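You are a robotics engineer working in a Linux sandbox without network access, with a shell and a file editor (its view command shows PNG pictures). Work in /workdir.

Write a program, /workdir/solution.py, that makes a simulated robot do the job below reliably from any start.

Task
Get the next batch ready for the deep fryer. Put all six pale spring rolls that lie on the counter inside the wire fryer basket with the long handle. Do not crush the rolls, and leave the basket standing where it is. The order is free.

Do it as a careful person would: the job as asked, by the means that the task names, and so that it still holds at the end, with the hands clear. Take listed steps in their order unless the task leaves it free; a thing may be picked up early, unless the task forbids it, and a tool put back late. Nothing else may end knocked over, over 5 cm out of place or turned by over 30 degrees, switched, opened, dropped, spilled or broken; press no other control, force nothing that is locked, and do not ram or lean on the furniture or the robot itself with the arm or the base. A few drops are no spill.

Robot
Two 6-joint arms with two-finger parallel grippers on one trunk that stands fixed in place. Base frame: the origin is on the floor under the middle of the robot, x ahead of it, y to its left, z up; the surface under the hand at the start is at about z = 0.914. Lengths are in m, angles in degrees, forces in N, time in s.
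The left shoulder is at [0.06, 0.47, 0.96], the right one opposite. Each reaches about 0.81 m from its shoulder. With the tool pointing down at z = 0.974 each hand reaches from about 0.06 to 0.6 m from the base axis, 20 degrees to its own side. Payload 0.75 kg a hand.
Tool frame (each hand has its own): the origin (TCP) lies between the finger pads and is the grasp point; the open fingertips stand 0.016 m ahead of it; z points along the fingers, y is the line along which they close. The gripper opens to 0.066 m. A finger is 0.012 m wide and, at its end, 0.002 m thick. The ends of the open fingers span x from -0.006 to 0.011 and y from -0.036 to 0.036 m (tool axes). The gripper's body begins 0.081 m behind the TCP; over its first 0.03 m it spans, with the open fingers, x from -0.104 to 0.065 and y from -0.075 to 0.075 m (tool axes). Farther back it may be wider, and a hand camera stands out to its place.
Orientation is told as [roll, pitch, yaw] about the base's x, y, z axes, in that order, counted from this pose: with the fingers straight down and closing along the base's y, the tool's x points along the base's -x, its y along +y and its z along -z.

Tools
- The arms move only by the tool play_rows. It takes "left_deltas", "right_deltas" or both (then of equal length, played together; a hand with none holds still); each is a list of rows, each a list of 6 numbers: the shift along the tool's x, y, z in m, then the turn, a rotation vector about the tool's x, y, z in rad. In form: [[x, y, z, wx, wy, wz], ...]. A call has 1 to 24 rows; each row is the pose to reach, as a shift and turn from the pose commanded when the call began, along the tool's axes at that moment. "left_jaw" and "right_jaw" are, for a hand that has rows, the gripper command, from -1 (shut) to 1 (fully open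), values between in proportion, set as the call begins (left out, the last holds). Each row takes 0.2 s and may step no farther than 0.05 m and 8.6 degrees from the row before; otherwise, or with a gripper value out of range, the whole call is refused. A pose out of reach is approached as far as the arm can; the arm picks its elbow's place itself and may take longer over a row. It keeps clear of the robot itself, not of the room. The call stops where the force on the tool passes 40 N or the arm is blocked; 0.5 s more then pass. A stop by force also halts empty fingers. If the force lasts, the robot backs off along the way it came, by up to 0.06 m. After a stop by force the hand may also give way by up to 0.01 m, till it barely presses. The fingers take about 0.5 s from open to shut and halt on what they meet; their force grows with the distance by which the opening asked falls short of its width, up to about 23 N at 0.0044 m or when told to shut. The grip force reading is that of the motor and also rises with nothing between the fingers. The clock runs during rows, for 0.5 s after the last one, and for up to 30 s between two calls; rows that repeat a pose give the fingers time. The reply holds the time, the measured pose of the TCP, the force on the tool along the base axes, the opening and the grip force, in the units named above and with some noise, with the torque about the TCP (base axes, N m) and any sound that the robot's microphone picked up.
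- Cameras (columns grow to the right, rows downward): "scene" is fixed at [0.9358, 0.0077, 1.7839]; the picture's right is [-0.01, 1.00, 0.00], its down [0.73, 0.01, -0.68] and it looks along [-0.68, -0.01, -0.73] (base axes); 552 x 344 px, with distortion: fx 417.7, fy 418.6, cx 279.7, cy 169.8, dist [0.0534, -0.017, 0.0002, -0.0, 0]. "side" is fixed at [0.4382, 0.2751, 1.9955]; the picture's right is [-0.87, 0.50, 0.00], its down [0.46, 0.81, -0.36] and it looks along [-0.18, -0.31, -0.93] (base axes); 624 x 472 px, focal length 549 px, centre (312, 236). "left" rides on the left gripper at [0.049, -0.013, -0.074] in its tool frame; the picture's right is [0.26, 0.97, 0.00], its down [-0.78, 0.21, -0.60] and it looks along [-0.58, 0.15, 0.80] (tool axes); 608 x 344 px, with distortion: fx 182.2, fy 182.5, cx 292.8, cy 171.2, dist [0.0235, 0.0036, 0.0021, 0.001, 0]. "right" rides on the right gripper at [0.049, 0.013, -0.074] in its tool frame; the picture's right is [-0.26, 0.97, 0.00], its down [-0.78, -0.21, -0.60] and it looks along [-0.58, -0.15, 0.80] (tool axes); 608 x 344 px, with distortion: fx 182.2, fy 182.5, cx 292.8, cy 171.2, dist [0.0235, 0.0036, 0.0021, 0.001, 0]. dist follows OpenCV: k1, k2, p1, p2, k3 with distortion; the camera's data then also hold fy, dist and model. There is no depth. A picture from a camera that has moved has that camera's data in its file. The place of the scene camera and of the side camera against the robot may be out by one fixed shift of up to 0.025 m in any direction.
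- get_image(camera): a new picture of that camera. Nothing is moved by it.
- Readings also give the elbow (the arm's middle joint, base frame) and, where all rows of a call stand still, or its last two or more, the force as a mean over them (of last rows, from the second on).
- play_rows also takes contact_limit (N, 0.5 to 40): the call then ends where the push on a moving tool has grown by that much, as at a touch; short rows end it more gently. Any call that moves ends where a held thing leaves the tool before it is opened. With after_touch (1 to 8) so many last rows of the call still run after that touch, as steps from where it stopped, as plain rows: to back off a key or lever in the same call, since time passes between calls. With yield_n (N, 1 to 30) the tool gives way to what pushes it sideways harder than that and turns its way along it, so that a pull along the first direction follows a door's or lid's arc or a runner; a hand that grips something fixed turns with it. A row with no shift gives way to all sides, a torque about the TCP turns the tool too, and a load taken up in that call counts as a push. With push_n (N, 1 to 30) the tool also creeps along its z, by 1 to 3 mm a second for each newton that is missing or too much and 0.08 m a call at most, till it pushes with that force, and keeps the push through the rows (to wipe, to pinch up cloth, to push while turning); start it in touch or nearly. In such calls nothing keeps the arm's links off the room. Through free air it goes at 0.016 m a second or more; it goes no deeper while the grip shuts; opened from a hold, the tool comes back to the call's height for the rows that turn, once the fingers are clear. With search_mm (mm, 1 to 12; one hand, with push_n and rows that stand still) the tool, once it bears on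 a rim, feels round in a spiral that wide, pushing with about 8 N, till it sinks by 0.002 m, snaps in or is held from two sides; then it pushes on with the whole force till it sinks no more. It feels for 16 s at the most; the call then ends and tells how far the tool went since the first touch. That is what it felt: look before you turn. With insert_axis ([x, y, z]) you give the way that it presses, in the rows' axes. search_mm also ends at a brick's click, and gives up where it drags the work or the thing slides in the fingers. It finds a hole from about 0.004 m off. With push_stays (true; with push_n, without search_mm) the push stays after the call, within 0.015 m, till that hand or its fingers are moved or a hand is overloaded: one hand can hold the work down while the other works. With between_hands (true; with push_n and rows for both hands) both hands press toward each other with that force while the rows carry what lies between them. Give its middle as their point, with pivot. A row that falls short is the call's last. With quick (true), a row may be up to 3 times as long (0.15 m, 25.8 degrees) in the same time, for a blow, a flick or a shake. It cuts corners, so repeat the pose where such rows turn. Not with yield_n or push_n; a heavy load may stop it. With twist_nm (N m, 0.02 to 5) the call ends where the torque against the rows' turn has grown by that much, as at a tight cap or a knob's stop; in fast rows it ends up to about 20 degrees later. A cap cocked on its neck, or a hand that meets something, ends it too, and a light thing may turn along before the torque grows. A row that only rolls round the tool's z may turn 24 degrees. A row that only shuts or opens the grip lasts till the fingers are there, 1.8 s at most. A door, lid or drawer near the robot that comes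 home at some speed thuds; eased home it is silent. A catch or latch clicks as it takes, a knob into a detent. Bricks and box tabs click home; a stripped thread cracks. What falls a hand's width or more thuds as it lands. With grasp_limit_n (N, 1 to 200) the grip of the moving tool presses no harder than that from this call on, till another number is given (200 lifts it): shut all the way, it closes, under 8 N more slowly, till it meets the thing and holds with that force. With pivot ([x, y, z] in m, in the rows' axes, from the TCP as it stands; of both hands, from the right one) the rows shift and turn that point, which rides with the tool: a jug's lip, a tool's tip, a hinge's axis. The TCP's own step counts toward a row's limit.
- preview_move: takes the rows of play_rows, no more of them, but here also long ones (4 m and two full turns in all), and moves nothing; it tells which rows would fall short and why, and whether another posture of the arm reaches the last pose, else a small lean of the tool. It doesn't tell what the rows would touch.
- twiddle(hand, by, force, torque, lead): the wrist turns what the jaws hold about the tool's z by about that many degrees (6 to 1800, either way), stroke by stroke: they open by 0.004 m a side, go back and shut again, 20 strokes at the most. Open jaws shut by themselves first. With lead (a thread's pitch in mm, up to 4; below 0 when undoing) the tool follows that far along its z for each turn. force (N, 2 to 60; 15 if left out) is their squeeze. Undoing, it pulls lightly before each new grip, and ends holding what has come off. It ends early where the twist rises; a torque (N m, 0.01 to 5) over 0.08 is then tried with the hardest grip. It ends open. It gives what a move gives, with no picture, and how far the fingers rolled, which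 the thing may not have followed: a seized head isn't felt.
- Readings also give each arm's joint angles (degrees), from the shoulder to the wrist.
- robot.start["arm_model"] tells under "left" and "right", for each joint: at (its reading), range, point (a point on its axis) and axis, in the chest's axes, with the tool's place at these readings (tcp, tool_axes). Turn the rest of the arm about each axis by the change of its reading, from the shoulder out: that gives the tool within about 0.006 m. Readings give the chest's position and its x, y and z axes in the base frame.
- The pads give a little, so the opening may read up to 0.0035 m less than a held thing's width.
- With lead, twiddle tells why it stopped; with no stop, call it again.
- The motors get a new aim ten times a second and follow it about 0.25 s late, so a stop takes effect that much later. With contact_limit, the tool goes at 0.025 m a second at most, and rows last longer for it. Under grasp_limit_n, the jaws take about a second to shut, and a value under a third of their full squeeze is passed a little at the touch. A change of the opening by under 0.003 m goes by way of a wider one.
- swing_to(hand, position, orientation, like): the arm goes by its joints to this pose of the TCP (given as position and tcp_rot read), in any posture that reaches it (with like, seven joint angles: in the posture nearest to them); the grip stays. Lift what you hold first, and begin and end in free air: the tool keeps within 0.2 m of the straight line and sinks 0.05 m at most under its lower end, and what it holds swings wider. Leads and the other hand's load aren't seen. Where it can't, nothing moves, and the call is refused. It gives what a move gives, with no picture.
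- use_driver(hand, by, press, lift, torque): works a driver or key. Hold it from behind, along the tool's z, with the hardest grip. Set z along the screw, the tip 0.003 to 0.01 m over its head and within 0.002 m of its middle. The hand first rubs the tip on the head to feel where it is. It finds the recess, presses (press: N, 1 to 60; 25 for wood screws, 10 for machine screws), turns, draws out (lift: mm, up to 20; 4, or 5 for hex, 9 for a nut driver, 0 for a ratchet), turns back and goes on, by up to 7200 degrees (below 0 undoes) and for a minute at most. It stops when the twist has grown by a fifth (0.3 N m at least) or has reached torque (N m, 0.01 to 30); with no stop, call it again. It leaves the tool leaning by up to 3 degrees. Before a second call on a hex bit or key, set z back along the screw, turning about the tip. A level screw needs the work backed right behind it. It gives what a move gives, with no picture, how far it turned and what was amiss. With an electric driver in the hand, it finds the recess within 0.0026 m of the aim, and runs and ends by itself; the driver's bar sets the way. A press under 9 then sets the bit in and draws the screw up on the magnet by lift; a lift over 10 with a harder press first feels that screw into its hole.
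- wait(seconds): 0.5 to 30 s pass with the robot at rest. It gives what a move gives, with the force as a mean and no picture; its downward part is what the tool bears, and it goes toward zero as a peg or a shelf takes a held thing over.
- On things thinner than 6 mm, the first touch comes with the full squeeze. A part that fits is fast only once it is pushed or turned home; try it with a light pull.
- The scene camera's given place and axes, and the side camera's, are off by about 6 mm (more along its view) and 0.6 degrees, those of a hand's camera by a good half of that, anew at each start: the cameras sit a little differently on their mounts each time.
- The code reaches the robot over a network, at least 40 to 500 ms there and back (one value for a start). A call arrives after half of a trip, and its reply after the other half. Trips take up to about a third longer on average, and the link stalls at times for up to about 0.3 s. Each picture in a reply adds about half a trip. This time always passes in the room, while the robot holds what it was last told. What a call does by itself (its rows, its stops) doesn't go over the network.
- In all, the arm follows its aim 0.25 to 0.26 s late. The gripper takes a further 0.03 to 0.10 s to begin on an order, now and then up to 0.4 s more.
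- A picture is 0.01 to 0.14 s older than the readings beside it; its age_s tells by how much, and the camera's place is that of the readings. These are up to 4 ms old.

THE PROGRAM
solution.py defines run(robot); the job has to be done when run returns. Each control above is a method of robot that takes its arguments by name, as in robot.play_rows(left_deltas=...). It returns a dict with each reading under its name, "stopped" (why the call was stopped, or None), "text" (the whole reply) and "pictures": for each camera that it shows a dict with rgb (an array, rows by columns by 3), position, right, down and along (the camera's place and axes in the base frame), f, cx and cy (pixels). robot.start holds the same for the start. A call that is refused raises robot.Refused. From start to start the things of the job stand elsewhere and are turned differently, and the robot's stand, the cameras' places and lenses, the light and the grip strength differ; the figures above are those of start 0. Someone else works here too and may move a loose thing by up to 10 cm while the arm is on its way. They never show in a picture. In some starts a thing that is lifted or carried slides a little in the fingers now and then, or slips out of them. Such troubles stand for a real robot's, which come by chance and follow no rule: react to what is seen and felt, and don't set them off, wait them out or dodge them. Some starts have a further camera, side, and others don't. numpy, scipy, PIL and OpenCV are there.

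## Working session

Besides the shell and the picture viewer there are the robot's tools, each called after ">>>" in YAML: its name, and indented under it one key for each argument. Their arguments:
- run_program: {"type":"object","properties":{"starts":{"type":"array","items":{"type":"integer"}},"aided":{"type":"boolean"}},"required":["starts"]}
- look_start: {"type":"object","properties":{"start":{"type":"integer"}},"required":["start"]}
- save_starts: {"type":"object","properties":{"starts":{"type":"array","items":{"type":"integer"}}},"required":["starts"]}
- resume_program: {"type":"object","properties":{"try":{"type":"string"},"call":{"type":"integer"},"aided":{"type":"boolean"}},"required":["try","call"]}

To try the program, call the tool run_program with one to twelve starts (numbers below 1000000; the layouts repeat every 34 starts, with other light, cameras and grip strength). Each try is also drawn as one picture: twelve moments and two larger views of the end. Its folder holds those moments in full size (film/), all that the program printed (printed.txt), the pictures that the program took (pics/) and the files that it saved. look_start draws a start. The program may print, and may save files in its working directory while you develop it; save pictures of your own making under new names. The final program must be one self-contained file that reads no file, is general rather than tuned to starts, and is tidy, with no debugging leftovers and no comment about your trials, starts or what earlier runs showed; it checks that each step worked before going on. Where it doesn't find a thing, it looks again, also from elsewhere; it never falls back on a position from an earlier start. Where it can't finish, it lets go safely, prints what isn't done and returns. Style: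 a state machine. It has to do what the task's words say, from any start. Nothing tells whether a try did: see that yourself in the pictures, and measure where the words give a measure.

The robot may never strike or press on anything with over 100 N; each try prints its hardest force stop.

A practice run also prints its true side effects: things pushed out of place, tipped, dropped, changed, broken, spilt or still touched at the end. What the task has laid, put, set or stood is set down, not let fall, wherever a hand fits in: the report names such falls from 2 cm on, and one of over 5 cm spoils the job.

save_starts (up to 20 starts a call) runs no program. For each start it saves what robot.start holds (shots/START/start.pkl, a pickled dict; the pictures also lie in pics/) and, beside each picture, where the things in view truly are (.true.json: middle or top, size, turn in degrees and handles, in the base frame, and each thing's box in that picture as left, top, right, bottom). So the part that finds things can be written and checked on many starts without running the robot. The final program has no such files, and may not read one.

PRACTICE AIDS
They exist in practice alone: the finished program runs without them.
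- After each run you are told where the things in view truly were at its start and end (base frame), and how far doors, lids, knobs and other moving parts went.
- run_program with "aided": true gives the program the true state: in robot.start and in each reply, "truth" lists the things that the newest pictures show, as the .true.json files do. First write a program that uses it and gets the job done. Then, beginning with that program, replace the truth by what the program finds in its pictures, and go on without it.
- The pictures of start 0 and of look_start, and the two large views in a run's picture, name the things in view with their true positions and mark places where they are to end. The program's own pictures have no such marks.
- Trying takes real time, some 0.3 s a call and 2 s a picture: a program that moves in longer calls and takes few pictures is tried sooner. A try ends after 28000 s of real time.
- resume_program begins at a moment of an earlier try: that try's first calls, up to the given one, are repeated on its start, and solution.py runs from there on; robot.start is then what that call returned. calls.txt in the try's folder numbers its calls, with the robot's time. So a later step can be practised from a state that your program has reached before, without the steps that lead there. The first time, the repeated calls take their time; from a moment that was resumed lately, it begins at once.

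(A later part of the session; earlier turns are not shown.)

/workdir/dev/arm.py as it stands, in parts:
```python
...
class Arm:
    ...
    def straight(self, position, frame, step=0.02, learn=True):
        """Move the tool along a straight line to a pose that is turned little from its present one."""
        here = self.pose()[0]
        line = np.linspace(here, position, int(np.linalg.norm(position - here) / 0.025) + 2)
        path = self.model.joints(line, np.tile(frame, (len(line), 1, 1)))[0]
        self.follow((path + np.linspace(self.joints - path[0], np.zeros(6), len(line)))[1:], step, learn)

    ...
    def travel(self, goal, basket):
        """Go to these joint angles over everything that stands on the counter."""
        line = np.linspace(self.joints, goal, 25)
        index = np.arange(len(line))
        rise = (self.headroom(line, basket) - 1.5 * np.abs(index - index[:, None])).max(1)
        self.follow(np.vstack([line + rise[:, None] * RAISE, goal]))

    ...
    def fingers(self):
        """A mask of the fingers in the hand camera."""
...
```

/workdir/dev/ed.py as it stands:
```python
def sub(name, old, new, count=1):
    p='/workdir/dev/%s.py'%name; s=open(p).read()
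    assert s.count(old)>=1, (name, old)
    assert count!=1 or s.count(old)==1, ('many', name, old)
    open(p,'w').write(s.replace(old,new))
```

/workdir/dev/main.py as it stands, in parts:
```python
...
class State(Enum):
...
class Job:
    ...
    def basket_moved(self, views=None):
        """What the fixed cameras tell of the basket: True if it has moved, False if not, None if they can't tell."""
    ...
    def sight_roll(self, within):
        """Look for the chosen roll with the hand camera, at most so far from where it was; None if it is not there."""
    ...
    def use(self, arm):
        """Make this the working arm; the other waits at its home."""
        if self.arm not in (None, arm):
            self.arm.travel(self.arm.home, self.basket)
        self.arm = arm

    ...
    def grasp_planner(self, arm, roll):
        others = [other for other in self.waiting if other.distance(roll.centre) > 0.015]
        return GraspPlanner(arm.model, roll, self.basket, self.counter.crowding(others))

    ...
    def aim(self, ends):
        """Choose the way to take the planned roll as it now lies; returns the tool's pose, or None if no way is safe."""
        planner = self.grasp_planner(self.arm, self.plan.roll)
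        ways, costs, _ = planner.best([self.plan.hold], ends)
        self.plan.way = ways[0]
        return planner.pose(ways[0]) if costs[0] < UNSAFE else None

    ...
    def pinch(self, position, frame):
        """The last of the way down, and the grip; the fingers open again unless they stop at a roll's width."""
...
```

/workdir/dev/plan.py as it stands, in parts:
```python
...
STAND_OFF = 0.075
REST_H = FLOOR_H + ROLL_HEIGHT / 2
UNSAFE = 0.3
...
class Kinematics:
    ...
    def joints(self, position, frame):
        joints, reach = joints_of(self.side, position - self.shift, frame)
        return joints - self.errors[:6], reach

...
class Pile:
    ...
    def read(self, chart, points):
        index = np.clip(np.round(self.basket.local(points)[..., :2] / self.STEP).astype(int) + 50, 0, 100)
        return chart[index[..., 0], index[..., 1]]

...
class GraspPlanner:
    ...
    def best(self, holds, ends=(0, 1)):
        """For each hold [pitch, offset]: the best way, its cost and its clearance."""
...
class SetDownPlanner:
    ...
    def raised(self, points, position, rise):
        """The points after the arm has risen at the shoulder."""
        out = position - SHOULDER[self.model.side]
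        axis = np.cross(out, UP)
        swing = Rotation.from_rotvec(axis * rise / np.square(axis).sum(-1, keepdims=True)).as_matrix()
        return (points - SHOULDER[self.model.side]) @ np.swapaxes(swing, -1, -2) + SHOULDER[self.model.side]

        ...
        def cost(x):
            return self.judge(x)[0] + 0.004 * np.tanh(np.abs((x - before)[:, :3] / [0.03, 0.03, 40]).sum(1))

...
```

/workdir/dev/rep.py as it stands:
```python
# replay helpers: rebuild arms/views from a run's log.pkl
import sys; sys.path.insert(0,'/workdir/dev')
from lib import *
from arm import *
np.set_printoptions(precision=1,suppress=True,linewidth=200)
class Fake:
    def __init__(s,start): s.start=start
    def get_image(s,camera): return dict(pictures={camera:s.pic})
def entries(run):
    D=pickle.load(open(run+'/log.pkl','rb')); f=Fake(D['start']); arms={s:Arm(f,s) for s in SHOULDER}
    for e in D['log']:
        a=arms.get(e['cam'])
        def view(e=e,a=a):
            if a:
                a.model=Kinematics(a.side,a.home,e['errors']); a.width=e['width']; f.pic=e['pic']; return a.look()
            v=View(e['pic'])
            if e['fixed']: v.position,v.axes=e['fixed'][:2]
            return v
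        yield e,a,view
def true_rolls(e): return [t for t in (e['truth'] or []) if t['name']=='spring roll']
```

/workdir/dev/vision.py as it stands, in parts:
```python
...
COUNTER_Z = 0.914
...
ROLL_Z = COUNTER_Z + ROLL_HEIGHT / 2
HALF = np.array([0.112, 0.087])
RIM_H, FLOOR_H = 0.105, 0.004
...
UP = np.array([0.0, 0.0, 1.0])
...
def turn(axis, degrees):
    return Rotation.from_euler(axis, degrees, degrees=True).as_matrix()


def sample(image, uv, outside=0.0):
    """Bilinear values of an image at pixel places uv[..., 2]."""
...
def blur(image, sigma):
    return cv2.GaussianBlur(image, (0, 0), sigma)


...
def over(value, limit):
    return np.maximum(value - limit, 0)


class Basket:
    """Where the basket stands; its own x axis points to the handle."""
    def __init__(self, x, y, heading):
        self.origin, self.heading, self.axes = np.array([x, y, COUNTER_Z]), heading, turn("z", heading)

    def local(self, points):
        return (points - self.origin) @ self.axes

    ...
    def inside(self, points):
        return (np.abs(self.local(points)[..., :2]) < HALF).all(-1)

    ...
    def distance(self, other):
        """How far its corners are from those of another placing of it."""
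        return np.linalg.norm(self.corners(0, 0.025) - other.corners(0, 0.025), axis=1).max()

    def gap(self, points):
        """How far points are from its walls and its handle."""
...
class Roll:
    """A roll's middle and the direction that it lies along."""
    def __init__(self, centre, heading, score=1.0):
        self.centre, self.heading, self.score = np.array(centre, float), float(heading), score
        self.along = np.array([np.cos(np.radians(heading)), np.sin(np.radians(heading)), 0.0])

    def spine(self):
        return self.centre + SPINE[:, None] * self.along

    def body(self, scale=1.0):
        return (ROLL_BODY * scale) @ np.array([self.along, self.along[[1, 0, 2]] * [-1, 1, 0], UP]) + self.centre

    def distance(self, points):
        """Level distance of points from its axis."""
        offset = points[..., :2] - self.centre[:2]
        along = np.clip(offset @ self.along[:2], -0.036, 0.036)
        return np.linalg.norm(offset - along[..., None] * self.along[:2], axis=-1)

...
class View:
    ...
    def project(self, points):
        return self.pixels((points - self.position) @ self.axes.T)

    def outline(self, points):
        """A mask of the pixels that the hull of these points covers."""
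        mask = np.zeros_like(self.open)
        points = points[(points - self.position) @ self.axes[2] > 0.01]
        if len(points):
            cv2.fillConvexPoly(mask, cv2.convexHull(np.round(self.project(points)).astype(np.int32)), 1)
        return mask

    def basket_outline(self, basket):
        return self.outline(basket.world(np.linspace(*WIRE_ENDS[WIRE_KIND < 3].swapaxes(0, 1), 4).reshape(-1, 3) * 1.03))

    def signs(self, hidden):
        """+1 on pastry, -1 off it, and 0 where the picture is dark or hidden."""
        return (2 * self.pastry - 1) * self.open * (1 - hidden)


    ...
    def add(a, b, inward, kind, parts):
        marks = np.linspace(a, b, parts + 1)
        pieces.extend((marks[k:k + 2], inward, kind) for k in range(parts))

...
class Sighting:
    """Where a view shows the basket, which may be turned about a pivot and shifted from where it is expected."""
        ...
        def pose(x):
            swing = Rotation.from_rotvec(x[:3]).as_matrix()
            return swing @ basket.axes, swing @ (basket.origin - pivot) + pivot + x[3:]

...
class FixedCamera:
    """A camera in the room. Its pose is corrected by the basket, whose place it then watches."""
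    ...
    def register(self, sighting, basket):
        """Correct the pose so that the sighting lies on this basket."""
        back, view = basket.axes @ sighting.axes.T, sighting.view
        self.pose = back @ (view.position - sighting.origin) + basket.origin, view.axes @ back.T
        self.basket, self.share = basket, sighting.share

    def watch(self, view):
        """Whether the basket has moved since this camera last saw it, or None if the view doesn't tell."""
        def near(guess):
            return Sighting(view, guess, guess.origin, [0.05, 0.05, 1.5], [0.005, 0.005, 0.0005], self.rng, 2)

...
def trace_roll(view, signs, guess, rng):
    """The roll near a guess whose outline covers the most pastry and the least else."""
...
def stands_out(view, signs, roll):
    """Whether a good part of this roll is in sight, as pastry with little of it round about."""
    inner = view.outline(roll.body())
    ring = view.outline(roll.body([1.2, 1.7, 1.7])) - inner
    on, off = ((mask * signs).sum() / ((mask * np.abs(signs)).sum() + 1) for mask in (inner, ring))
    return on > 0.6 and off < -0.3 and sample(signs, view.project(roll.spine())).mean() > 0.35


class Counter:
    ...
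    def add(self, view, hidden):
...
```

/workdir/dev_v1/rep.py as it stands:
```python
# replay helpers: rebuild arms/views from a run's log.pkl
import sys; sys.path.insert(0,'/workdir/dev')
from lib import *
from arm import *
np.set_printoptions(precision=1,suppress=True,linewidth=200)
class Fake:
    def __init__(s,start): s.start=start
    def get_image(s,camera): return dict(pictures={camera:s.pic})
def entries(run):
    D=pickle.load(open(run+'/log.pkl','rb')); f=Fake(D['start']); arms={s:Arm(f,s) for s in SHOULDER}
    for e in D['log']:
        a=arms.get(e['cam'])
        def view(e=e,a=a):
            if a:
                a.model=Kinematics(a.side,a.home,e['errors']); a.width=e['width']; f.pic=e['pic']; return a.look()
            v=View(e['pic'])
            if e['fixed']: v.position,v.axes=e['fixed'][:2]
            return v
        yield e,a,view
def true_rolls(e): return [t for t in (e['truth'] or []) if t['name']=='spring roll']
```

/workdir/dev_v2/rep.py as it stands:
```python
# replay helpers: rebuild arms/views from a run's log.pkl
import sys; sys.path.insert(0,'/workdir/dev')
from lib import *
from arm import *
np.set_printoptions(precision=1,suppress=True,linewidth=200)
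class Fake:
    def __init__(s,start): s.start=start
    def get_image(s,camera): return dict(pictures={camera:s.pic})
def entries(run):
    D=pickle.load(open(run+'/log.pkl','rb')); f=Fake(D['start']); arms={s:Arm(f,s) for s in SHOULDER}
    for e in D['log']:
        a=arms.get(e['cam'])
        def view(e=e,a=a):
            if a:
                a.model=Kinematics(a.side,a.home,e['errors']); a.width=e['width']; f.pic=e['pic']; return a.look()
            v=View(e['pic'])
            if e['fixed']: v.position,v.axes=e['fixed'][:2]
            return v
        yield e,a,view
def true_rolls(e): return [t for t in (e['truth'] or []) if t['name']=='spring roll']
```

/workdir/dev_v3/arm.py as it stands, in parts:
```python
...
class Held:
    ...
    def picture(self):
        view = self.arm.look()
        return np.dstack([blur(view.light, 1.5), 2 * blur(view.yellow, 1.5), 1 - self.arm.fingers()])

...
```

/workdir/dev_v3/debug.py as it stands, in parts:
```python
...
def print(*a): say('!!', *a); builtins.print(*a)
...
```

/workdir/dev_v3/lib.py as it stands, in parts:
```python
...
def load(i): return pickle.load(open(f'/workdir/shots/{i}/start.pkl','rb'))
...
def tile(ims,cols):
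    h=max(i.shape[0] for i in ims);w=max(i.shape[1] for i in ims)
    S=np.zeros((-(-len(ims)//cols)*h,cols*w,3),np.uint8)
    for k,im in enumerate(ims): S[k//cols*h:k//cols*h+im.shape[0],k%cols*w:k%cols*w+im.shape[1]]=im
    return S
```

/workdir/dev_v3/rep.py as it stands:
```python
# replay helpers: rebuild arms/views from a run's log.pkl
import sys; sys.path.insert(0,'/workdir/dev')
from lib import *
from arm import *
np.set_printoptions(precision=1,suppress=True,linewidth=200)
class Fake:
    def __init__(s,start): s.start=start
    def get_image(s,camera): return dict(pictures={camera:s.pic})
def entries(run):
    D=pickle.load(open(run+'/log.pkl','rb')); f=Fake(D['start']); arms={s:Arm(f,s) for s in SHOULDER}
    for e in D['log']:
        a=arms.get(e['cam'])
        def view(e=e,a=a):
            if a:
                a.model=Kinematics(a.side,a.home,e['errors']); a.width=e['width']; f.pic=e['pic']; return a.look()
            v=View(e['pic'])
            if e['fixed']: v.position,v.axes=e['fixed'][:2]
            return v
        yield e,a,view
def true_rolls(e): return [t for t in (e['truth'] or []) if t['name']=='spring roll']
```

View /workdir/dev/c.png

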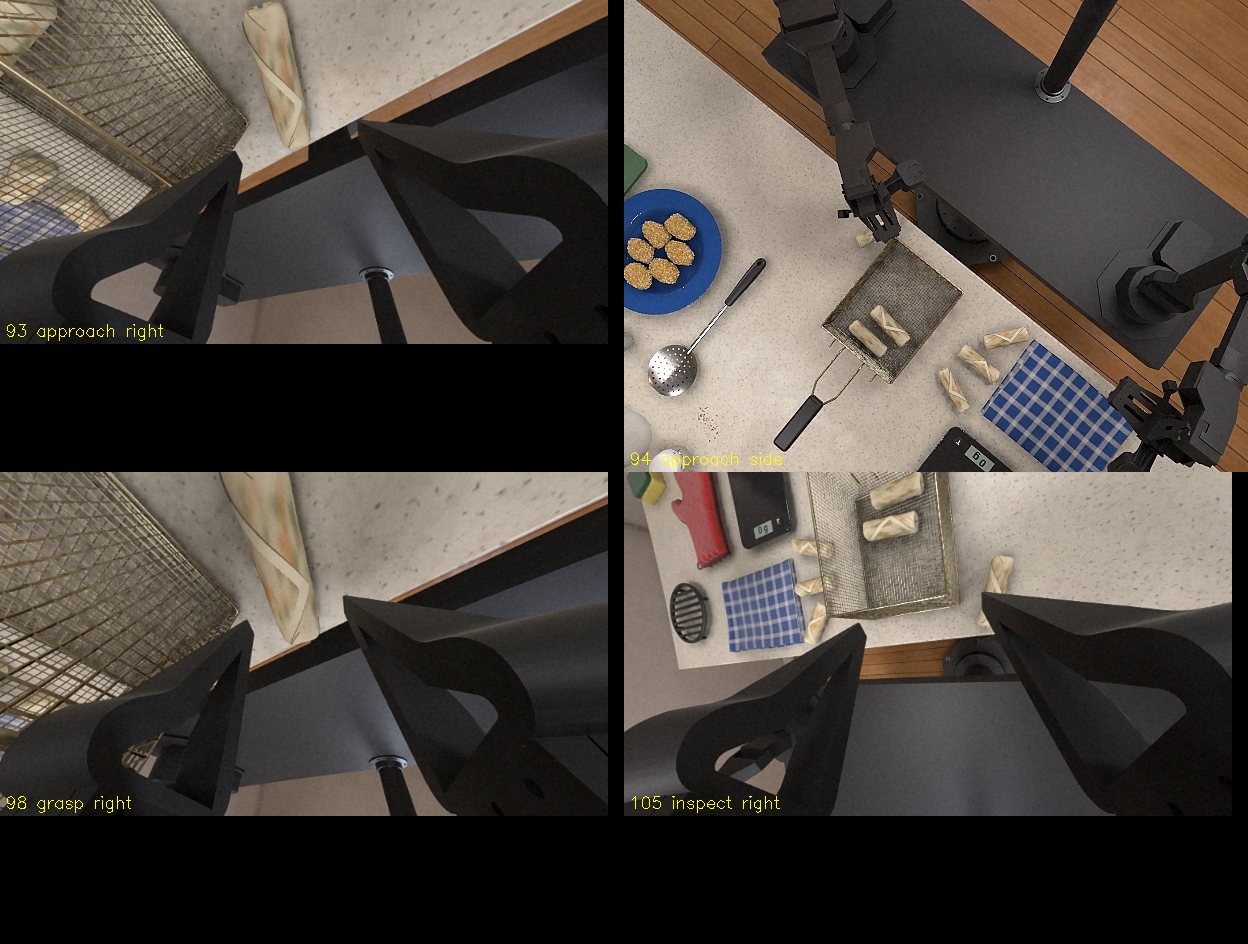

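```bash
cd /workdir; grep -B5 -A5 "sight.*None" runs/015*/trace.txt | cut -d/ -f2- | cut -c5-160; grep -h "sight" runs/015*/trace.txt | grep -v None | awk '{for(i=1;i<=NF;i++){if($i=="al")a=$(i+1); if($i=="ac")c=$(i+1); if($i=="yaw")y=$(i+1)}; if(a>6||a<-6||c>4||c<-4||y>5||y<-5) print}'; grep -h "sight" runs/015*/trace.txt | wc -l;  grep -h "close" runs/015*/trace.txt | awk '{printf "%s/%s ", $4*1000, $5}'; tail -qn1 runs/015*/trace.txt
```

```text
start45/trace.txt-    laid 6/-1 2/0 true inside 2
start45/trace.txt-CHOOSE  (call 89, t=222)
start45/trace.txt-    waiting 629,-410,73(0.51) 400,-193,171(0.96) 382,177,-3(0.98) 500,238,75(0.95) 367,283,165(0.98)
start45/trace.txt-    plan right [ 399.9 -193.2] [ 66.1   9.1  90.    0.3 -38.8   3.   20.9 -16.9] cost 16
start45/trace.txt-APPROACH  (call 91, t=222)
start45/trace.txt:    sight 93 None
start45/trace.txt-CHOOSE  (call 93, t=232)
start45/trace.txt-    waiting 400,-194,170(0.96) 629,-410,72(0.51) 382,177,-3(0.98) 501,238,75(0.95) 367,283,165(0.98)
start45/trace.txt-    plan left [367.4 283.1] [ 66.4  -2.4 -90.   -0.4  36.1   3.    8.  -11.7] cost 16
start45/trace.txt-APPROACH  (call 96, t=240)
start45/trace.txt-    sight 98 [373.5 281.2] 165 score 1.00 al 4 ac -2 z 1 yaw -0 tilt 0

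start45/trace.txt-    laid 3/-1 3/0 11/6 11/-18 4/0 true inside 5
start45/trace.txt-CHOOSE  (call 176, t=402)
start45/trace.txt-    waiting 629,-410,72(0.51) 396,-193,171(0.97)
start45/trace.txt-    plan right [ 395.6 -193. ] [-14.3   4.5 -90.    2.1   0.6   3.  -19.9   6.5] cost 21
start45/trace.txt-APPROACH  (call 179, t=412)
start45/trace.txt:    sight 182 None
start45/trace.txt-CHOOSE  (call 182, t=420)
start45/trace.txt-    waiting 399,-194,169(0.97) 629,-411,73(0.51)
start45/trace.txt-    plan right [ 399.2 -193.6] [-13.8   3.8 -89.8   1.8   1.4   3.  -20.1   7. ] cost 21
start45/trace.txt-APPROACH  (call 184, t=420)
start45/trace.txt-    sight 186 [ 402.6 -191.4] 171 score 1.00 al 5 ac -2 z 0 yaw 0 tilt 0
    sight 99 [515.9 102.9] 93 score 1.00 al 7 ac 1 z 0 yaw 0 tilt 2
    sight 40 [ 429.6 -243.9] 136 score 1.00 al -8 ac 2 z 0 yaw -0 tilt 0
    sight 130 [610.5 197.6] 149 score 1.00 al 1 ac 5 z 0 yaw 1 tilt 2
102
26.1/4.4 26.9/4.5 23.8/5.3 26.9/4.2 22.6/5.9 22.6/5.1 25.6/5.6 22.4/5.4 22.7/4.7 26.9/3.8 26.6/4.5 22.7/5.1 26.2/4.0 25.8/4.2 22.3/5.8 25.8/5.9 26.7/3.6 24.4/4.9 24.7/9.9 22.8/5.6 22.4/5.2 22.8/5.2 27/4.4 26.2/4.8 25.7/4.4 22.9/4.8 26.3/4.0 26.3/4.9 23.4/5.8 23/4.0 26.6/3.1 22.9/4.5 22.6/5.0 26.3/4.7 25.2/5.2 24.1/4.6 24/5.4 22.1/6.4 23.8/5.7 24/3.6 26.4/3.9 26.2/4.2 23.2/5.4 22/6.6 25.2/6.0 27/5.6 24.6/5.3 25.8/4.7 real 805 s, cpu 75 s
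real 805 s, cpu 82 s
real 774 s, cpu 79 s
real 755 s, cpu 76 s
real 847 s, cpu 92 s
real 721 s, cpu 74 s
real 753 s, cpu 76 s
real 889 s, cpu 82 s
```

```bash
cd /workdir; cat > dev/t_sight.py <<'EOF'
from rep import *
run=sys.argv[1]; ns=[int(a) for a in sys.argv[2:]]; rng=np.random.default_rng(0); ims=[]
for e,a,view in entries('runs/'+run):
    if e['n'] in ns:
        v=view(); b=Basket(*e['basket']); signs=v.signs(np.maximum(v.basket_outline(b),a.fingers()))
        t=min(true_rolls(e),key=lambda t:np.linalg.norm(t['centre']-a.model.pose(v.joints)[0])); r=trace_roll(v,signs,Roll([*t['centre'][:2],ROLL_Z],t['yaw']),rng)
        inner=v.outline(r.body()); ring=v.outline(r.body([1.2,1.7,1.7]))-inner
        print(e['n'],[round(float((m*signs).sum()/((m*np.abs(signs)).sum()+1)),2) for m in (inner,ring)],sample(signs,v.project(r.spine())).mean(),(r.centre-t['centre'])*1e3)
        im=e['pic']['rgb'][:,:,::-1].copy(); s=cv2.cvtColor((127+127*signs).astype(np.uint8),cv2.COLOR_GRAY2BGR)
        cv2.drawContours(s,cv2.findContours(inner.astype(np.uint8),0,1)[0],-1,(0,0,255)); ims+=[im,s]
cv2.imwrite('dev/c.png',tile(ims,2))
EOF
python3 dev/t_sight.py 015_start45 93 182 186
```

```text
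93 [1.0, 1.0] 1.0 [-65.2 -77.5   0. ]
182 [0.88, -0.15] 0.93908036 [ 5.6 -2.   0. ]
186 [0.84, -0.46] 0.72508985 [ 2.8 -1.6  0. ]
```

View /workdir/dev/c.png

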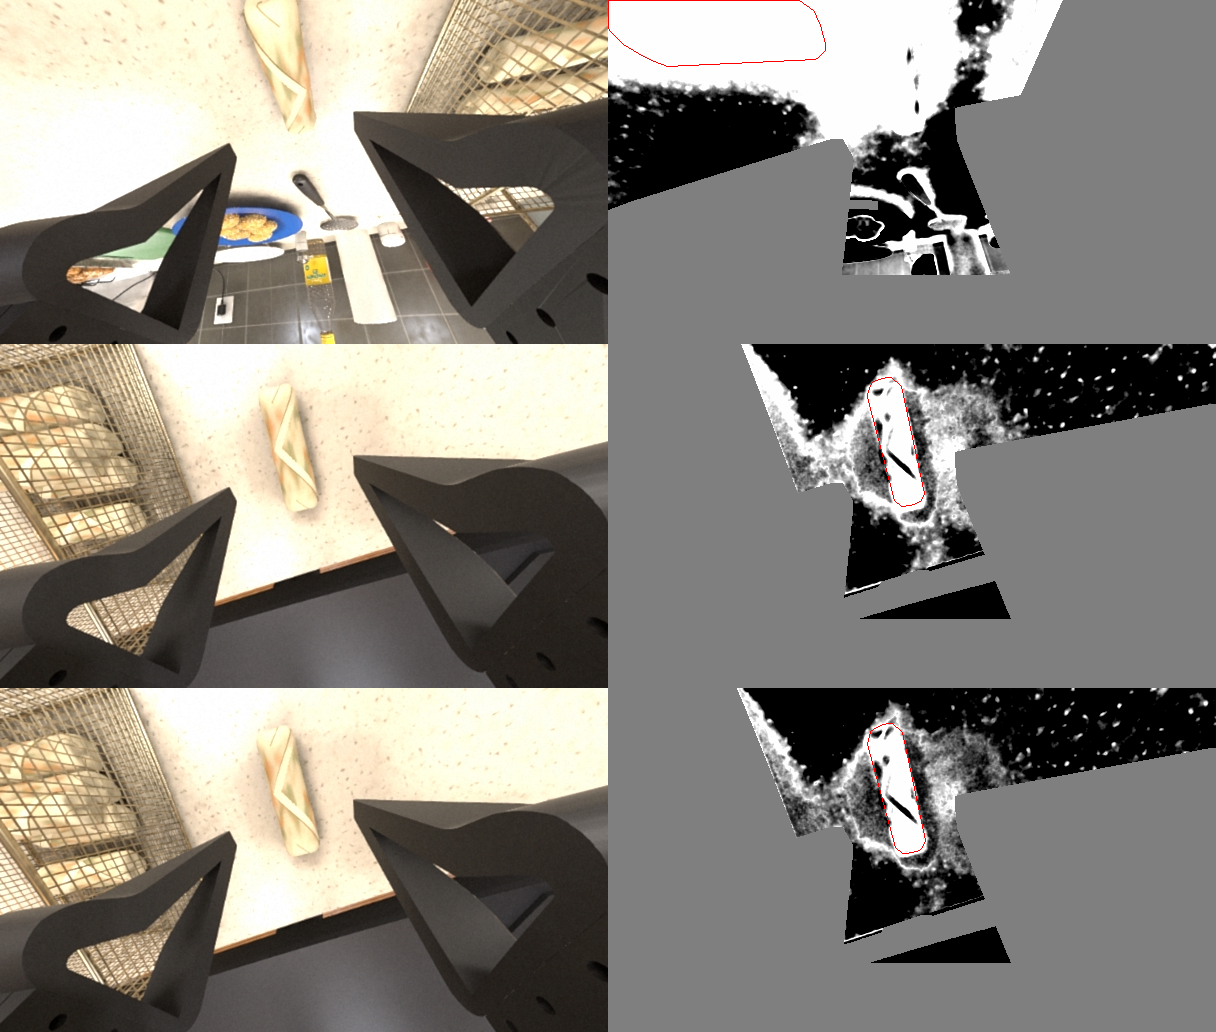

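```bash
cd /workdir; cat > dev/t_tint.py <<'EOF'
from rep import *
import glob
def tint(rgb,excl):
    b=blur(rgb.astype(np.float32),.7); log=np.log(b+4); light=(log[...,0]+log[...,1])/2; y=light-log[...,2]
    level=np.percentile(light,85); bright=(light>level-.35)&(y<.6)
    clip=b.max(-1)>excl
    c,e=np.histogram(y[bright&~clip],np.arange(-.3,.6,.01)); return e[np.argmax(np.convolve(c,[1,2,3,2,1],'same'))]+.005, (clip&bright).sum()/bright.sum()
for run in sorted(glob.glob('runs/01[345]*')):
    L=pickle.load(open(run+'/log.pkl','rb'))['log']; out=[]
    for cam in ('left','right','scene','side'):
        P=[e['pic']['rgb'] for e in L if e['cam']==cam]
        if not P: continue
        a=np.array([tint(p,999)[0] for p in P]); b=np.array([tint(p,248) for p in P])
        out.append('%s %d/%d/%d %d/%d/%d c%d/%d'%(cam[:2],*np.percentile(a,[0,50,100])*100,*np.percentile(b[:,0],[0,50,100])*100,*np.percentile(b[:,1],[50,100])*100))
    print(run[-2:],' | '.join(out),flush=True)
L=pickle.load(open('runs/015_start45/log.pkl','rb'))['log']
import matplotlib; matplotlib.use('Agg'); import matplotlib.pyplot as plt
f,ax=plt.subplots(1,3,figsize=(15,5))
for a,n in zip(ax,(93,182,186)):
    b=blur([e for e in L if e['n']==n][0]['pic']['rgb'].astype(np.float32),.7)[:200].reshape(-1,3); log=np.log(b+4)
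    a.hist2d(b[:,2],(log[:,0]+log[:,1])/2-log[:,2],bins=[np.arange(100,257,2),np.arange(-.05,.5,.005)],norm=matplotlib.colors.LogNorm())
plt.tight_layout(); plt.savefig('dev/c.png',dpi=80)
EOF
python3 dev/t_tint.py
```

```text
59 le 23/24/25 23/24/25 c1/15 | ri 16/20/22 16/20/22 c0/5 | sc 23/23/24 23/23/24 c0/0 | si 21/21/22 21/21/22 c0/0
43 le 17/19/21 17/19/21 c0/0 | ri 16/18/20 16/18/20 c0/0 | sc 19/19/19 19/19/19 c0/0 | si 20/20/20 20/20/20 c0/0
47 le 12/16/17 12/16/17 c0/4 | ri 18/22/23 18/22/23 c0/0 | sc 15/15/16 15/15/16 c0/0 | si 24/24/24 24/24/24 c0/0
53 le 20/21/22 20/21/22 c0/2 | ri 19/21/22 19/21/22 c0/0 | sc 20/21/21 20/21/21 c0/0 | si 20/20/20 20/20/20 c0/0
67 le 15/17/20 15/17/20 c0/2 | ri 14/16/17 14/16/17 c0/0 | sc 24/24/26 24/24/26 c0/0 | si 19/19/19 19/19/19 c0/0
35 le 16/18/20 16/18/20 c0/2 | ri 26/27/31 26/27/31 c0/0 | sc 18/18/18 18/18/18 c0/0 | si 21/21/22 21/21/22 c0/0
37 le 15/16/18 15/16/18 c0/3 | ri 12/14/16 12/14/16 c0/0 | sc 17/17/17 17/17/17 c0/0 | si 16/16/16 16/16/16 c0/0
38 le 16/17/18 16/17/18 c0/4 | ri 18/21/23 18/21/23 c0/0 | sc 15/15/16 15/15/16 c4/4 | si 29/29/29 29/29/29 c0/0
39 le 20/25/27 20/25/27 c0/0 | ri 17/19/25 17/19/25 c0/0 | sc 25/25/25 25/25/25 c0/0 | si 21/21/21 21/21/21 c0/0
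41 le 10/12/19 10/12/19 c0/0 | ri 10/11/12 10/11/12 c0/0 | sc 16/16/17 16/16/17 c0/0 | si 12/12/12 12/12/12 c0/0
42 le 26/27/30 26/27/30 c0/4 | ri 24/28/30 24/28/30 c0/1 | sc 22/22/22 22/22/22 c0/0 | si 19/23/23 19/23/23 c0/0
44 le 8/14/16 9/14/16 c5/56 | ri 6/12/16 6/12/16 c0/20 | sc 11/11/12 11/11/12 c0/0 | si 15/15/16 15/15/16 c5/5
45 le 13/17/19 13/17/19 c1/28 | ri 0/17/19 17/19/19 c64/82 | sc 12/12/13 12/12/13 c10/10 | si 12/13/13 12/13/13 c0/0Traceback (most recent call last):
  File "/workdir/dev/t_tint.py", line 17, in <module>
    import matplotlib; matplotlib.use('Agg'); import matplotlib.pyplot as plt
    ^^^^^^^^^^^^^^^^^
ModuleNotFoundError: No module named 'matplotlib'
```

View /workdir/dev/c.png

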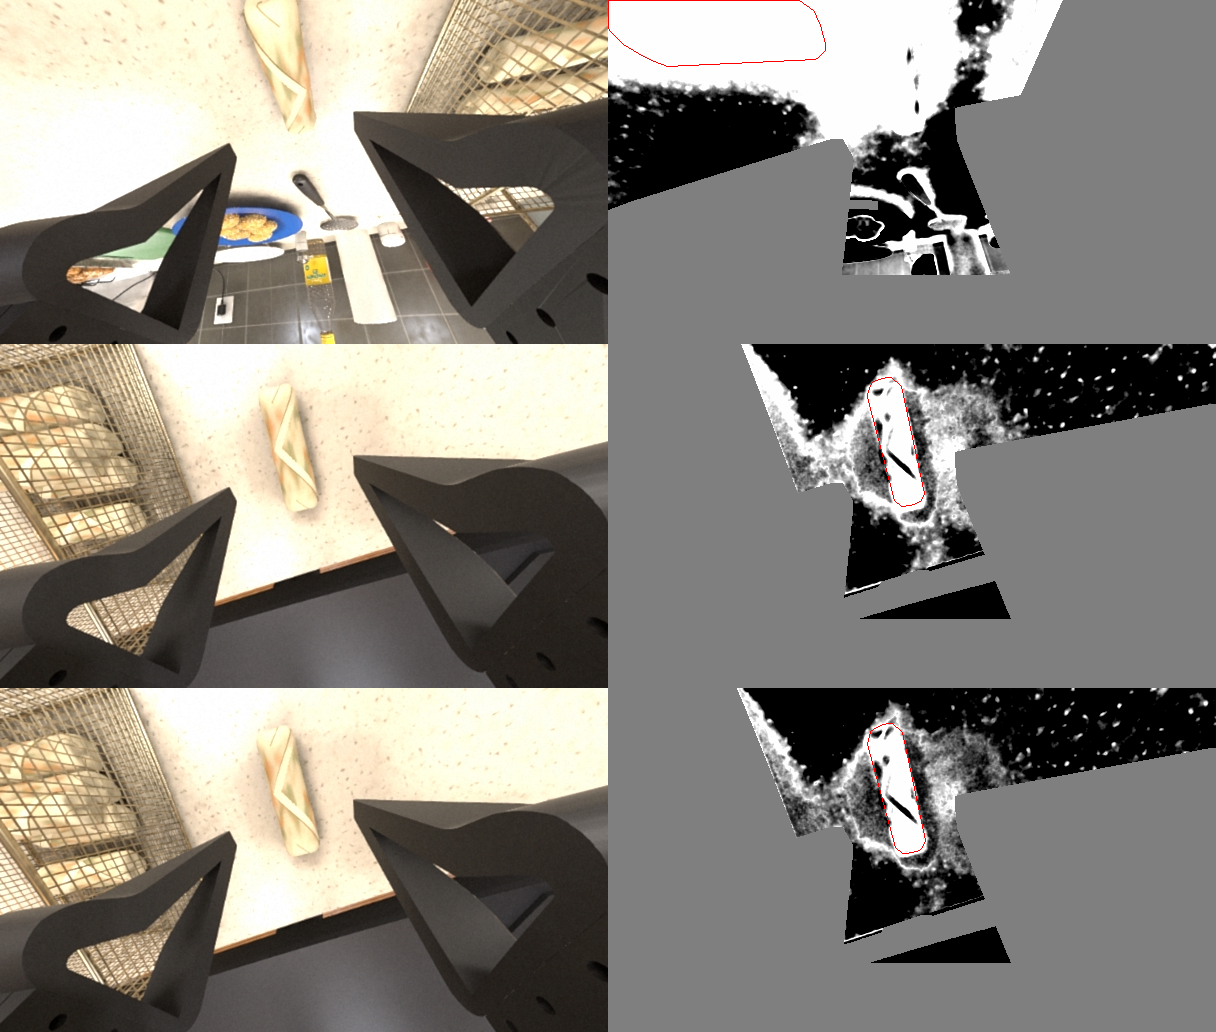

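```bash
cd /workdir; python3 - <<'EOF'
import sys; sys.path.insert(0,'/workdir/dev')
from ed import sub
sub('vision','''def turn(axis, degrees):''','''def turn(axis, degrees):''')
sub('vision','''class View:
''','''def colours(rgb):
    """Lightness, yellowness and redness on a log scale, and the counter's usual value of each.

    A channel that is burnt out is taken to be at least as strong as the counter's colour would have it.
    """
    rgb = blur(rgb.astype(np.float32), 0.7)
    (r, g, b), burnt = np.moveaxis(np.log(rgb + 4), -1, 0), rgb > 248
    light = (r + g) / 2
    bright = (light > np.percentile(light, 85) - 0.35) & (light - b < 0.6) & ~burnt.any(-1)
    counts, edges = np.histogram((light - b)[bright], np.arange(-0.3, 0.6, 0.01))
    tint = float(edges[np.argmax(np.convolve(counts, [1, 2, 3, 2, 1], "same"))]) + 0.005
    warmth = float(np.median(np.r_[(r - g)[bright], 0.05]))
    g = np.maximum(g, burnt[..., 1] * (b + tint - warmth / 2))
    r = np.maximum(r, burnt[..., 0] * (g + warmth))
    light = (r + g) / 2
    return (light, light - b, r - g), (float(np.percentile(light, 85)), tint, warmth)


class View:
''')
sub('vision','''        log = np.log(blur(picture["rgb"].astype(np.float32), 0.7) + 4)
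        light = (log[..., 0] + log[..., 1]) / 2
        yellow = light - log[..., 2]
        level = np.percentile(light, 85)
        bright = (light > level - 0.35) & (yellow < 0.6)
        counts, edges = np.histogram(yellow[bright], np.arange(-0.3, 0.6, 0.01))
        tint = edges[np.argmax(np.convolve(counts, [1, 2, 3, 2, 1], "same"))] + 0.005
''','''        (light, yellow, red), (level, tint, warmth) = colours(picture["rgb"])
''')
sub('vision','''        red = log[..., 0] - log[..., 1]
        red = red - (blur(bare * red, 22) + 0.01 * np.median(red[bright])) / weight
''','''        red = red - (blur(bare * red, 22) + 0.01 * warmth) / weight
''')
sub('vision','''        self.yellow, self.light = self.yellow.astype(np.float32), self.light.astype(np.float32)
''','')
sub('vision','''    def gap(self, points):
        """How far points are from its walls and its handle."""
''','''    def gap(self, points, within=False):
        """How far points are from its walls and handle; below zero on the wrong side of a wall.

        The right side is the outer one, or with within the inner one.
        """
''')
sub('vision','''        flat = over(du, 0) ** 2 + over(dv, 0) ** 2 + np.minimum(np.maximum(du, dv), 0) ** 2
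        wall = np.sqrt(flat + over(z, RIM_H) ** 2) - 0.003
''','''        wall = corner_distance(corner_distance(du, dv) * (-1 if within else 1), z - RIM_H) - 0.003
''')
sub('vision','''class Basket:
''','''def corner_distance(a, b):
    """Signed distance from the quarter plane in which both a and b are below zero."""
    return np.sqrt(over(a, 0) ** 2 + over(b, 0) ** 2) + np.minimum(np.maximum(a, b), 0)


class Basket:
''')
sub('vision','& ~basket.inside(self.cells) & (basket.gap','& (basket.gap')
sub('vision','''    def __init__(self, centre, heading, score=1.0):
        self.centre, self.heading, self.score = np.array(centre, float), float(heading), score
''','''    def __init__(self, centre, heading, score=1.0, exact=False):
        self.centre, self.heading, self.score, self.exact = np.array(centre, float), float(heading), score, exact
''')
sub('vision','"""A roll\'s middle and the direction that it lies along."""','"""A roll\'s middle and direction, how clearly it was seen, and whether it was measured from close by."""')
sub('vision','''        moved = bool(best.basket.distance(self.basket) > 0.006)
''','''        moved = bool(best.basket.distance(self.basket) > 0.006 and best.found > 1.1 * near(self.basket, 0.2).found)
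''')
sub('vision','''        def near(guess):
            return Sighting(view, guess, guess.origin, [0.05, 0.05, 1.5], [0.005, 0.005, 0.0005], self.rng, 2)
''','''        def near(guess, play=1.0):
            turns, shifts = play * np.array([[0.05, 0.05, 1.5], [0.005, 0.005, 0.0005]])
            return Sighting(view, guess, guess.origin, turns, shifts, self.rng, 2)
''')
sub('plan','self.basket.gap(self.raised(points, position, rise)).min(1) for rise in (0, 0.03, 0.06)], 0)','self.basket.gap(self.raised(points, position, rise), True).min(1) for rise in (0, 0.03, 0.06)], 0)')
sub('plan','''             for y in (-0.023, 0.023)]
    wrist = [[x, y, z] for x in (-0.03, 0.028) for y in (-0.028, 0.028) for z in (-0.112, -0.13, -0.15, -0.175, -0.2)]
''','''             for y in (-0.023, 0, 0.023)]
    wrist = [[x, y, z] for x in (-0.03, 0, 0.028) for y in (-0.028, 0, 0.028) if x or y
             for z in (-0.112, -0.135, -0.165, -0.2)]
''')
sub('plan','''        self.rolls = [self.add(roll) for roll in rolls]
''','''        self.rolls = [self.add(roll) for roll in rolls]
        lowest = cv2.erode(self.bearing, np.ones((3, 3)))
        self.firm = np.where(lowest > COUNTER_Z + REST_H + 0.017, lowest, COUNTER_Z + REST_H)
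''')
sub('plan','''"""The lowest height that a roll let go here may settle at."""''','''"""The lowest height that a roll let go here may settle at; two rolls with a wide gap between them give way."""''')
sub('plan','''        heights = self.read(self.bearing, spine)
        walled''','''        heights = self.read(self.firm, spine)
        walled''')
sub('main','''        """Put a roll on the waiting list, in place of earlier sightings of it."""
        same = [old for old in self.waiting if old.distance(roll.centre) < 0.022]
        roll.score = max(other.score for other in same + [roll])
        self.waiting = [old for old in self.waiting if old not in same] + [roll]
''','''        """Put a roll on the waiting list, in place of earlier sightings of it unless they are more exact."""
        same = [old for old in self.waiting if old.distance(roll.centre) < 0.022]
        roll.score = max(other.score for other in same + [roll])
        if roll.exact or not any(old.exact and old.distance(roll.spine()[1:-1]).max() < 0.012 for old in same):
            self.waiting = [old for old in self.waiting if old not in same] + [roll]
''')
sub('main','''                self.plan.roll = Roll(roll.centre, old.heading + (roll.heading - old.heading + 90) % 180 - 90)
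''','''                heading = old.heading + (roll.heading - old.heading + 90) % 180 - 90
                self.plan.roll = Roll(roll.centre, heading, exact=True)
''')
sub('main','''        """Choose the way to take the planned roll as it now lies; returns the tool's pose, or None if no way is safe."""
        planner = self.grasp_planner(self.arm, self.plan.roll)
        ways, costs, _ = planner.best([self.plan.hold], ends)
        self.plan.way = ways[0]
        return planner.pose(ways[0]) if costs[0] < UNSAFE else None
''','''        """Choose the way to take the planned roll as it now lies; returns the tool's pose and the way's cost."""
        planner = self.grasp_planner(self.arm, self.plan.roll)
        ways, costs, _ = planner.best([self.plan.hold], ends)
        self.plan.way = ways[0]
        return *planner.pose(ways[0]), costs[0]
''')
sub('main','''        for attempt in range(4):
            pose = self.aim([plan.way[0]] if attempt else (0, 1))
            if not pose:
                break
            (position, frame), (here, axes) = pose, arm.pose()
            stand_off = position - STAND_OFF * frame[:, 2]
            if attempt and np.linalg.norm(stand_off - here) < 0.025 and np.trace(axes.T @ frame) > 2.95:
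                return State.INSPECT if self.basket_moved() else State.GRASP
            arm.travel(arm.model.joints(stand_off, frame)[0], self.basket)
            if not self.sight_roll(0.045):
                break
''','''        position, frame, expected = self.aim((0, 1))
        for _ in range(3):
            guessed = not plan.roll.exact
            arm.travel(arm.model.joints(position - STAND_OFF * frame[:, 2], frame)[0], self.basket)
            if not self.sight_roll(0.045):
                break
            (position, frame, cost), (here, axes) = self.aim([plan.way[0]]), arm.pose()
            if guessed and cost > expected + 0.02:
                return State.CHOOSE
            if cost > UNSAFE:
                break
            if np.linalg.norm(position - STAND_OFF * frame[:, 2] - here) < 0.025 and np.trace(axes.T @ frame) > 2.95:
                return State.INSPECT if self.basket_moved() else State.GRASP
''')
sub('main','''            if seen and aimed.distance(seen.spine()[2:-2]).max() < tolerance and abs(
                    (seen.centre - aimed.centre) @ aimed.along) < 0.01:
                self.pinch(position, frame)
                break
            pose = seen and self.aim([plan.way[0]])
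            if not pose:
                break
            position, frame = pose
        arm.straight(position - 0.06 * frame[:, 2], frame)
''','''            if not seen:
                break
            aside, along = aimed.distance(seen.spine()[2:-2]).max(), abs((seen.centre - aimed.centre) @ aimed.along)
            if aside < tolerance and along < 0.01:
                self.pinch(position, frame)
                break
            *pose, cost = self.aim([plan.way[0]])
            if cost > UNSAFE:
                break
            position, frame = pose
        arm.straight(position - 0.06 * frame[:, 2], frame)
''')
EOF
grep -n "\.inside(" dev/vision.py dev/plan.py dev/arm.py dev/main.py; python3 dev/t_sight.py 015_start45 93 182 186
```

```text
93 [0.46, -0.85] -0.05035925 [-1.  -0.9  0. ]
182 [0.74, -0.91] 0.7042169 [-1.7  0.3  0. ]
186 [0.78, -0.9] 0.72830194 [-0.2 -0.7  0. ]
```

View /workdir/dev/c.png

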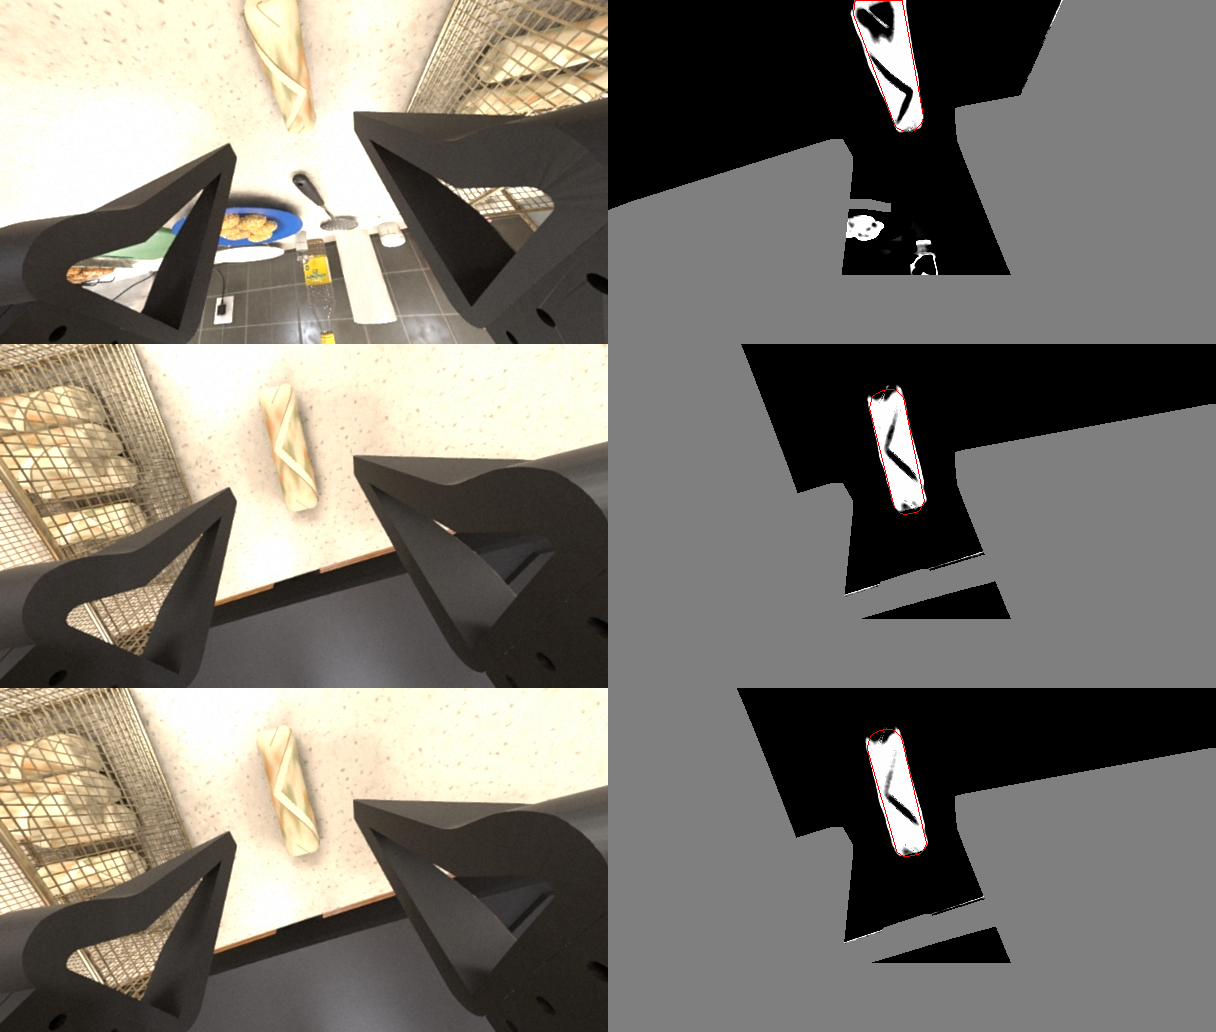

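```bash
cd /workdir; python3 - <<'EOF'
import sys; sys.path.insert(0,'/workdir/dev')
from ed import sub
sub('vision','return on > 0.6 and off < -0.3 and sample(signs, view.project(roll.spine())).mean() > 0.35','return on > 0.3 and on - off > 1 and sample(np.abs(signs), view.project(roll.spine())).mean() > 0.4')
sub('vision','''    def inside(self, points):
        return (np.abs(self.local(points)[..., :2]) < HALF).all(-1)

''','')
sub('debug','j.basket.inside(T).sum()','(np.abs(j.basket.local(T)[:, :2]) < HALF).all(1).sum()')
EOF
cat > dev/t_sights.py <<'EOF'
from rep import *
import glob
rng=np.random.default_rng(0); E=[]
for run in sys.argv[1:]:
    last=None; bad=[]; errs=[]
    L=list(entries(run))
    for k,(e,a,view) in enumerate(L):
        if a and e['state'] in('approach','grasp') and e['width']>.036 and e['truth']:
            v=view(); b=Basket(*e['basket']); signs=v.signs(np.maximum(v.basket_outline(b),a.fingers())); p,R=a.model.pose(v.joints)
            t=min(true_rolls(e),key=lambda t:np.linalg.norm(t['centre']-p-.05*R[:,2]))
            r=trace_roll(v,signs,Roll([*(t['centre'][:2]+rng.normal(size=2)*.005),ROLL_Z],t['yaw']+rng.normal()*4),rng); d=(t['centre']-r.centre)*1e3
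            errs.append([d@r.along,d@np.cross(UP,r.along),r.heading-t['yaw']])
            if not stands_out(v,signs,r): bad.append(e['n'])
    errs=np.array(errs); print(run[-2:],len(errs),'rms',np.sqrt((errs**2).mean(0)),'max',np.abs(errs).max(0),bad,flush=True)
EOF
python3 dev/t_sights.py runs/015_start{35,37,38,39,41,42} > dev/o1.txt & python3 dev/t_sights.py runs/015_start{44,45} runs/014* > dev/o2.txt; wait; cat dev/o1.txt dev/o2.txt
```

```text
35 12 rms [1.9 1.9 0.8] max [2.5 4.5 1.7] []
37 12 rms [2.1 1.5 0.8] max [6.3 2.  2.2] []
38 12 rms [1.  1.1 1.2] max [2.5 2.3 2.3] []
39 12 rms [2.8 2.5 1.2] max [4.8 4.8 1.9] []
41 16 rms [2.4 2.1 0.9] max [4.8 4.4 2. ] []
42 12 rms [1.8 1.3 1.1] max [3.9 2.5 2.2] []
44 12 rms [3.3 2.4 0.9] max [5.6 3.5 1.8] []
45 14 rms [2.4 1.9 0.9] max [4.7 4.  1.5] []
43 12 rms [2.1 1.8 0.9] max [3.1 2.9 1.6] []
47 12 rms [3.5 2.1 0.9] max [6.8 3.4 1.4] []
53 12 rms [2.9 2.2 0.9] max [5.9 4.5 2. ] []
67 14 rms [1.9 1.2 0.6] max [4.3 2.3 1.4] []
```

```bash
cd /workdir; cat > dev/t_watch.py <<'EOF'
# fixed camera watch: false alarms, and detection of small true moves (reference shifted)
from rep import *
rng=np.random.default_rng(0)
for run in sys.argv[1:]:
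    L=[(e,view) for e,a,view in entries(run) if not a]; 
    for name in ('scene','side'):
        S=[(e,view) for e,view in L if e['cam']==name]
        cal=[x for x in S if x[0]['state']=='calibrate']
        if not cal: continue
        b=Basket(*[e['basket'] for e,v in L if e['state']=='choose'][0]); v=cal[-1][1]()
        cam=FixedCamera(None,name,rng); cam.register(Sighting(v,b,b.origin,0.6,0.015,rng,5),b); out={0:'',.008:'',.015:''}
        for e,view in [x for x in S if x[0]['state'] in('choose','carry','approach')][:12]:
            v=View(e['pic']); v.position,v.axes=cam.pose
            for d in out:
                a=rng.uniform(0,6.28); cam.basket=Basket(b.origin[0]+d*np.cos(a),b.origin[1]+d*np.sin(a),b.heading); out[d]+={True:'M',False:'.',None:'?'}[cam.watch(v)]
        print(run[-2:],name,'%.2f'%cam.share,*out.values(),flush=True)
EOF
python3 dev/t_watch.py runs/015_start{37,45} > dev/o1.txt & python3 dev/t_watch.py runs/015_start{41,35} > dev/o2.txt; wait; cat dev/o1.txt dev/o2.txt
```

```text
37 scene 0.61 ........ ..M..... MMMMMMMM
37 side 0.66 ............ MM.M.MM..M.. MMMMMMMMMMMM
45 scene 0.77 ......... ......... MMMMMMMMM
45 side 0.86 ............ M.M.M.M.MMMM MMMMMMMMMMMM
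41 scene 0.57 ........... ...M.M..MMM MMMMMMMMMMM
41 side 0.75 ............ .........M.. MMMMMMMMMMMM
35 scene 0.68 ....... ....... MMMMMMM
35 side 0.75 ............ ..M.....MMMM MMMMMMMMMMMM
```

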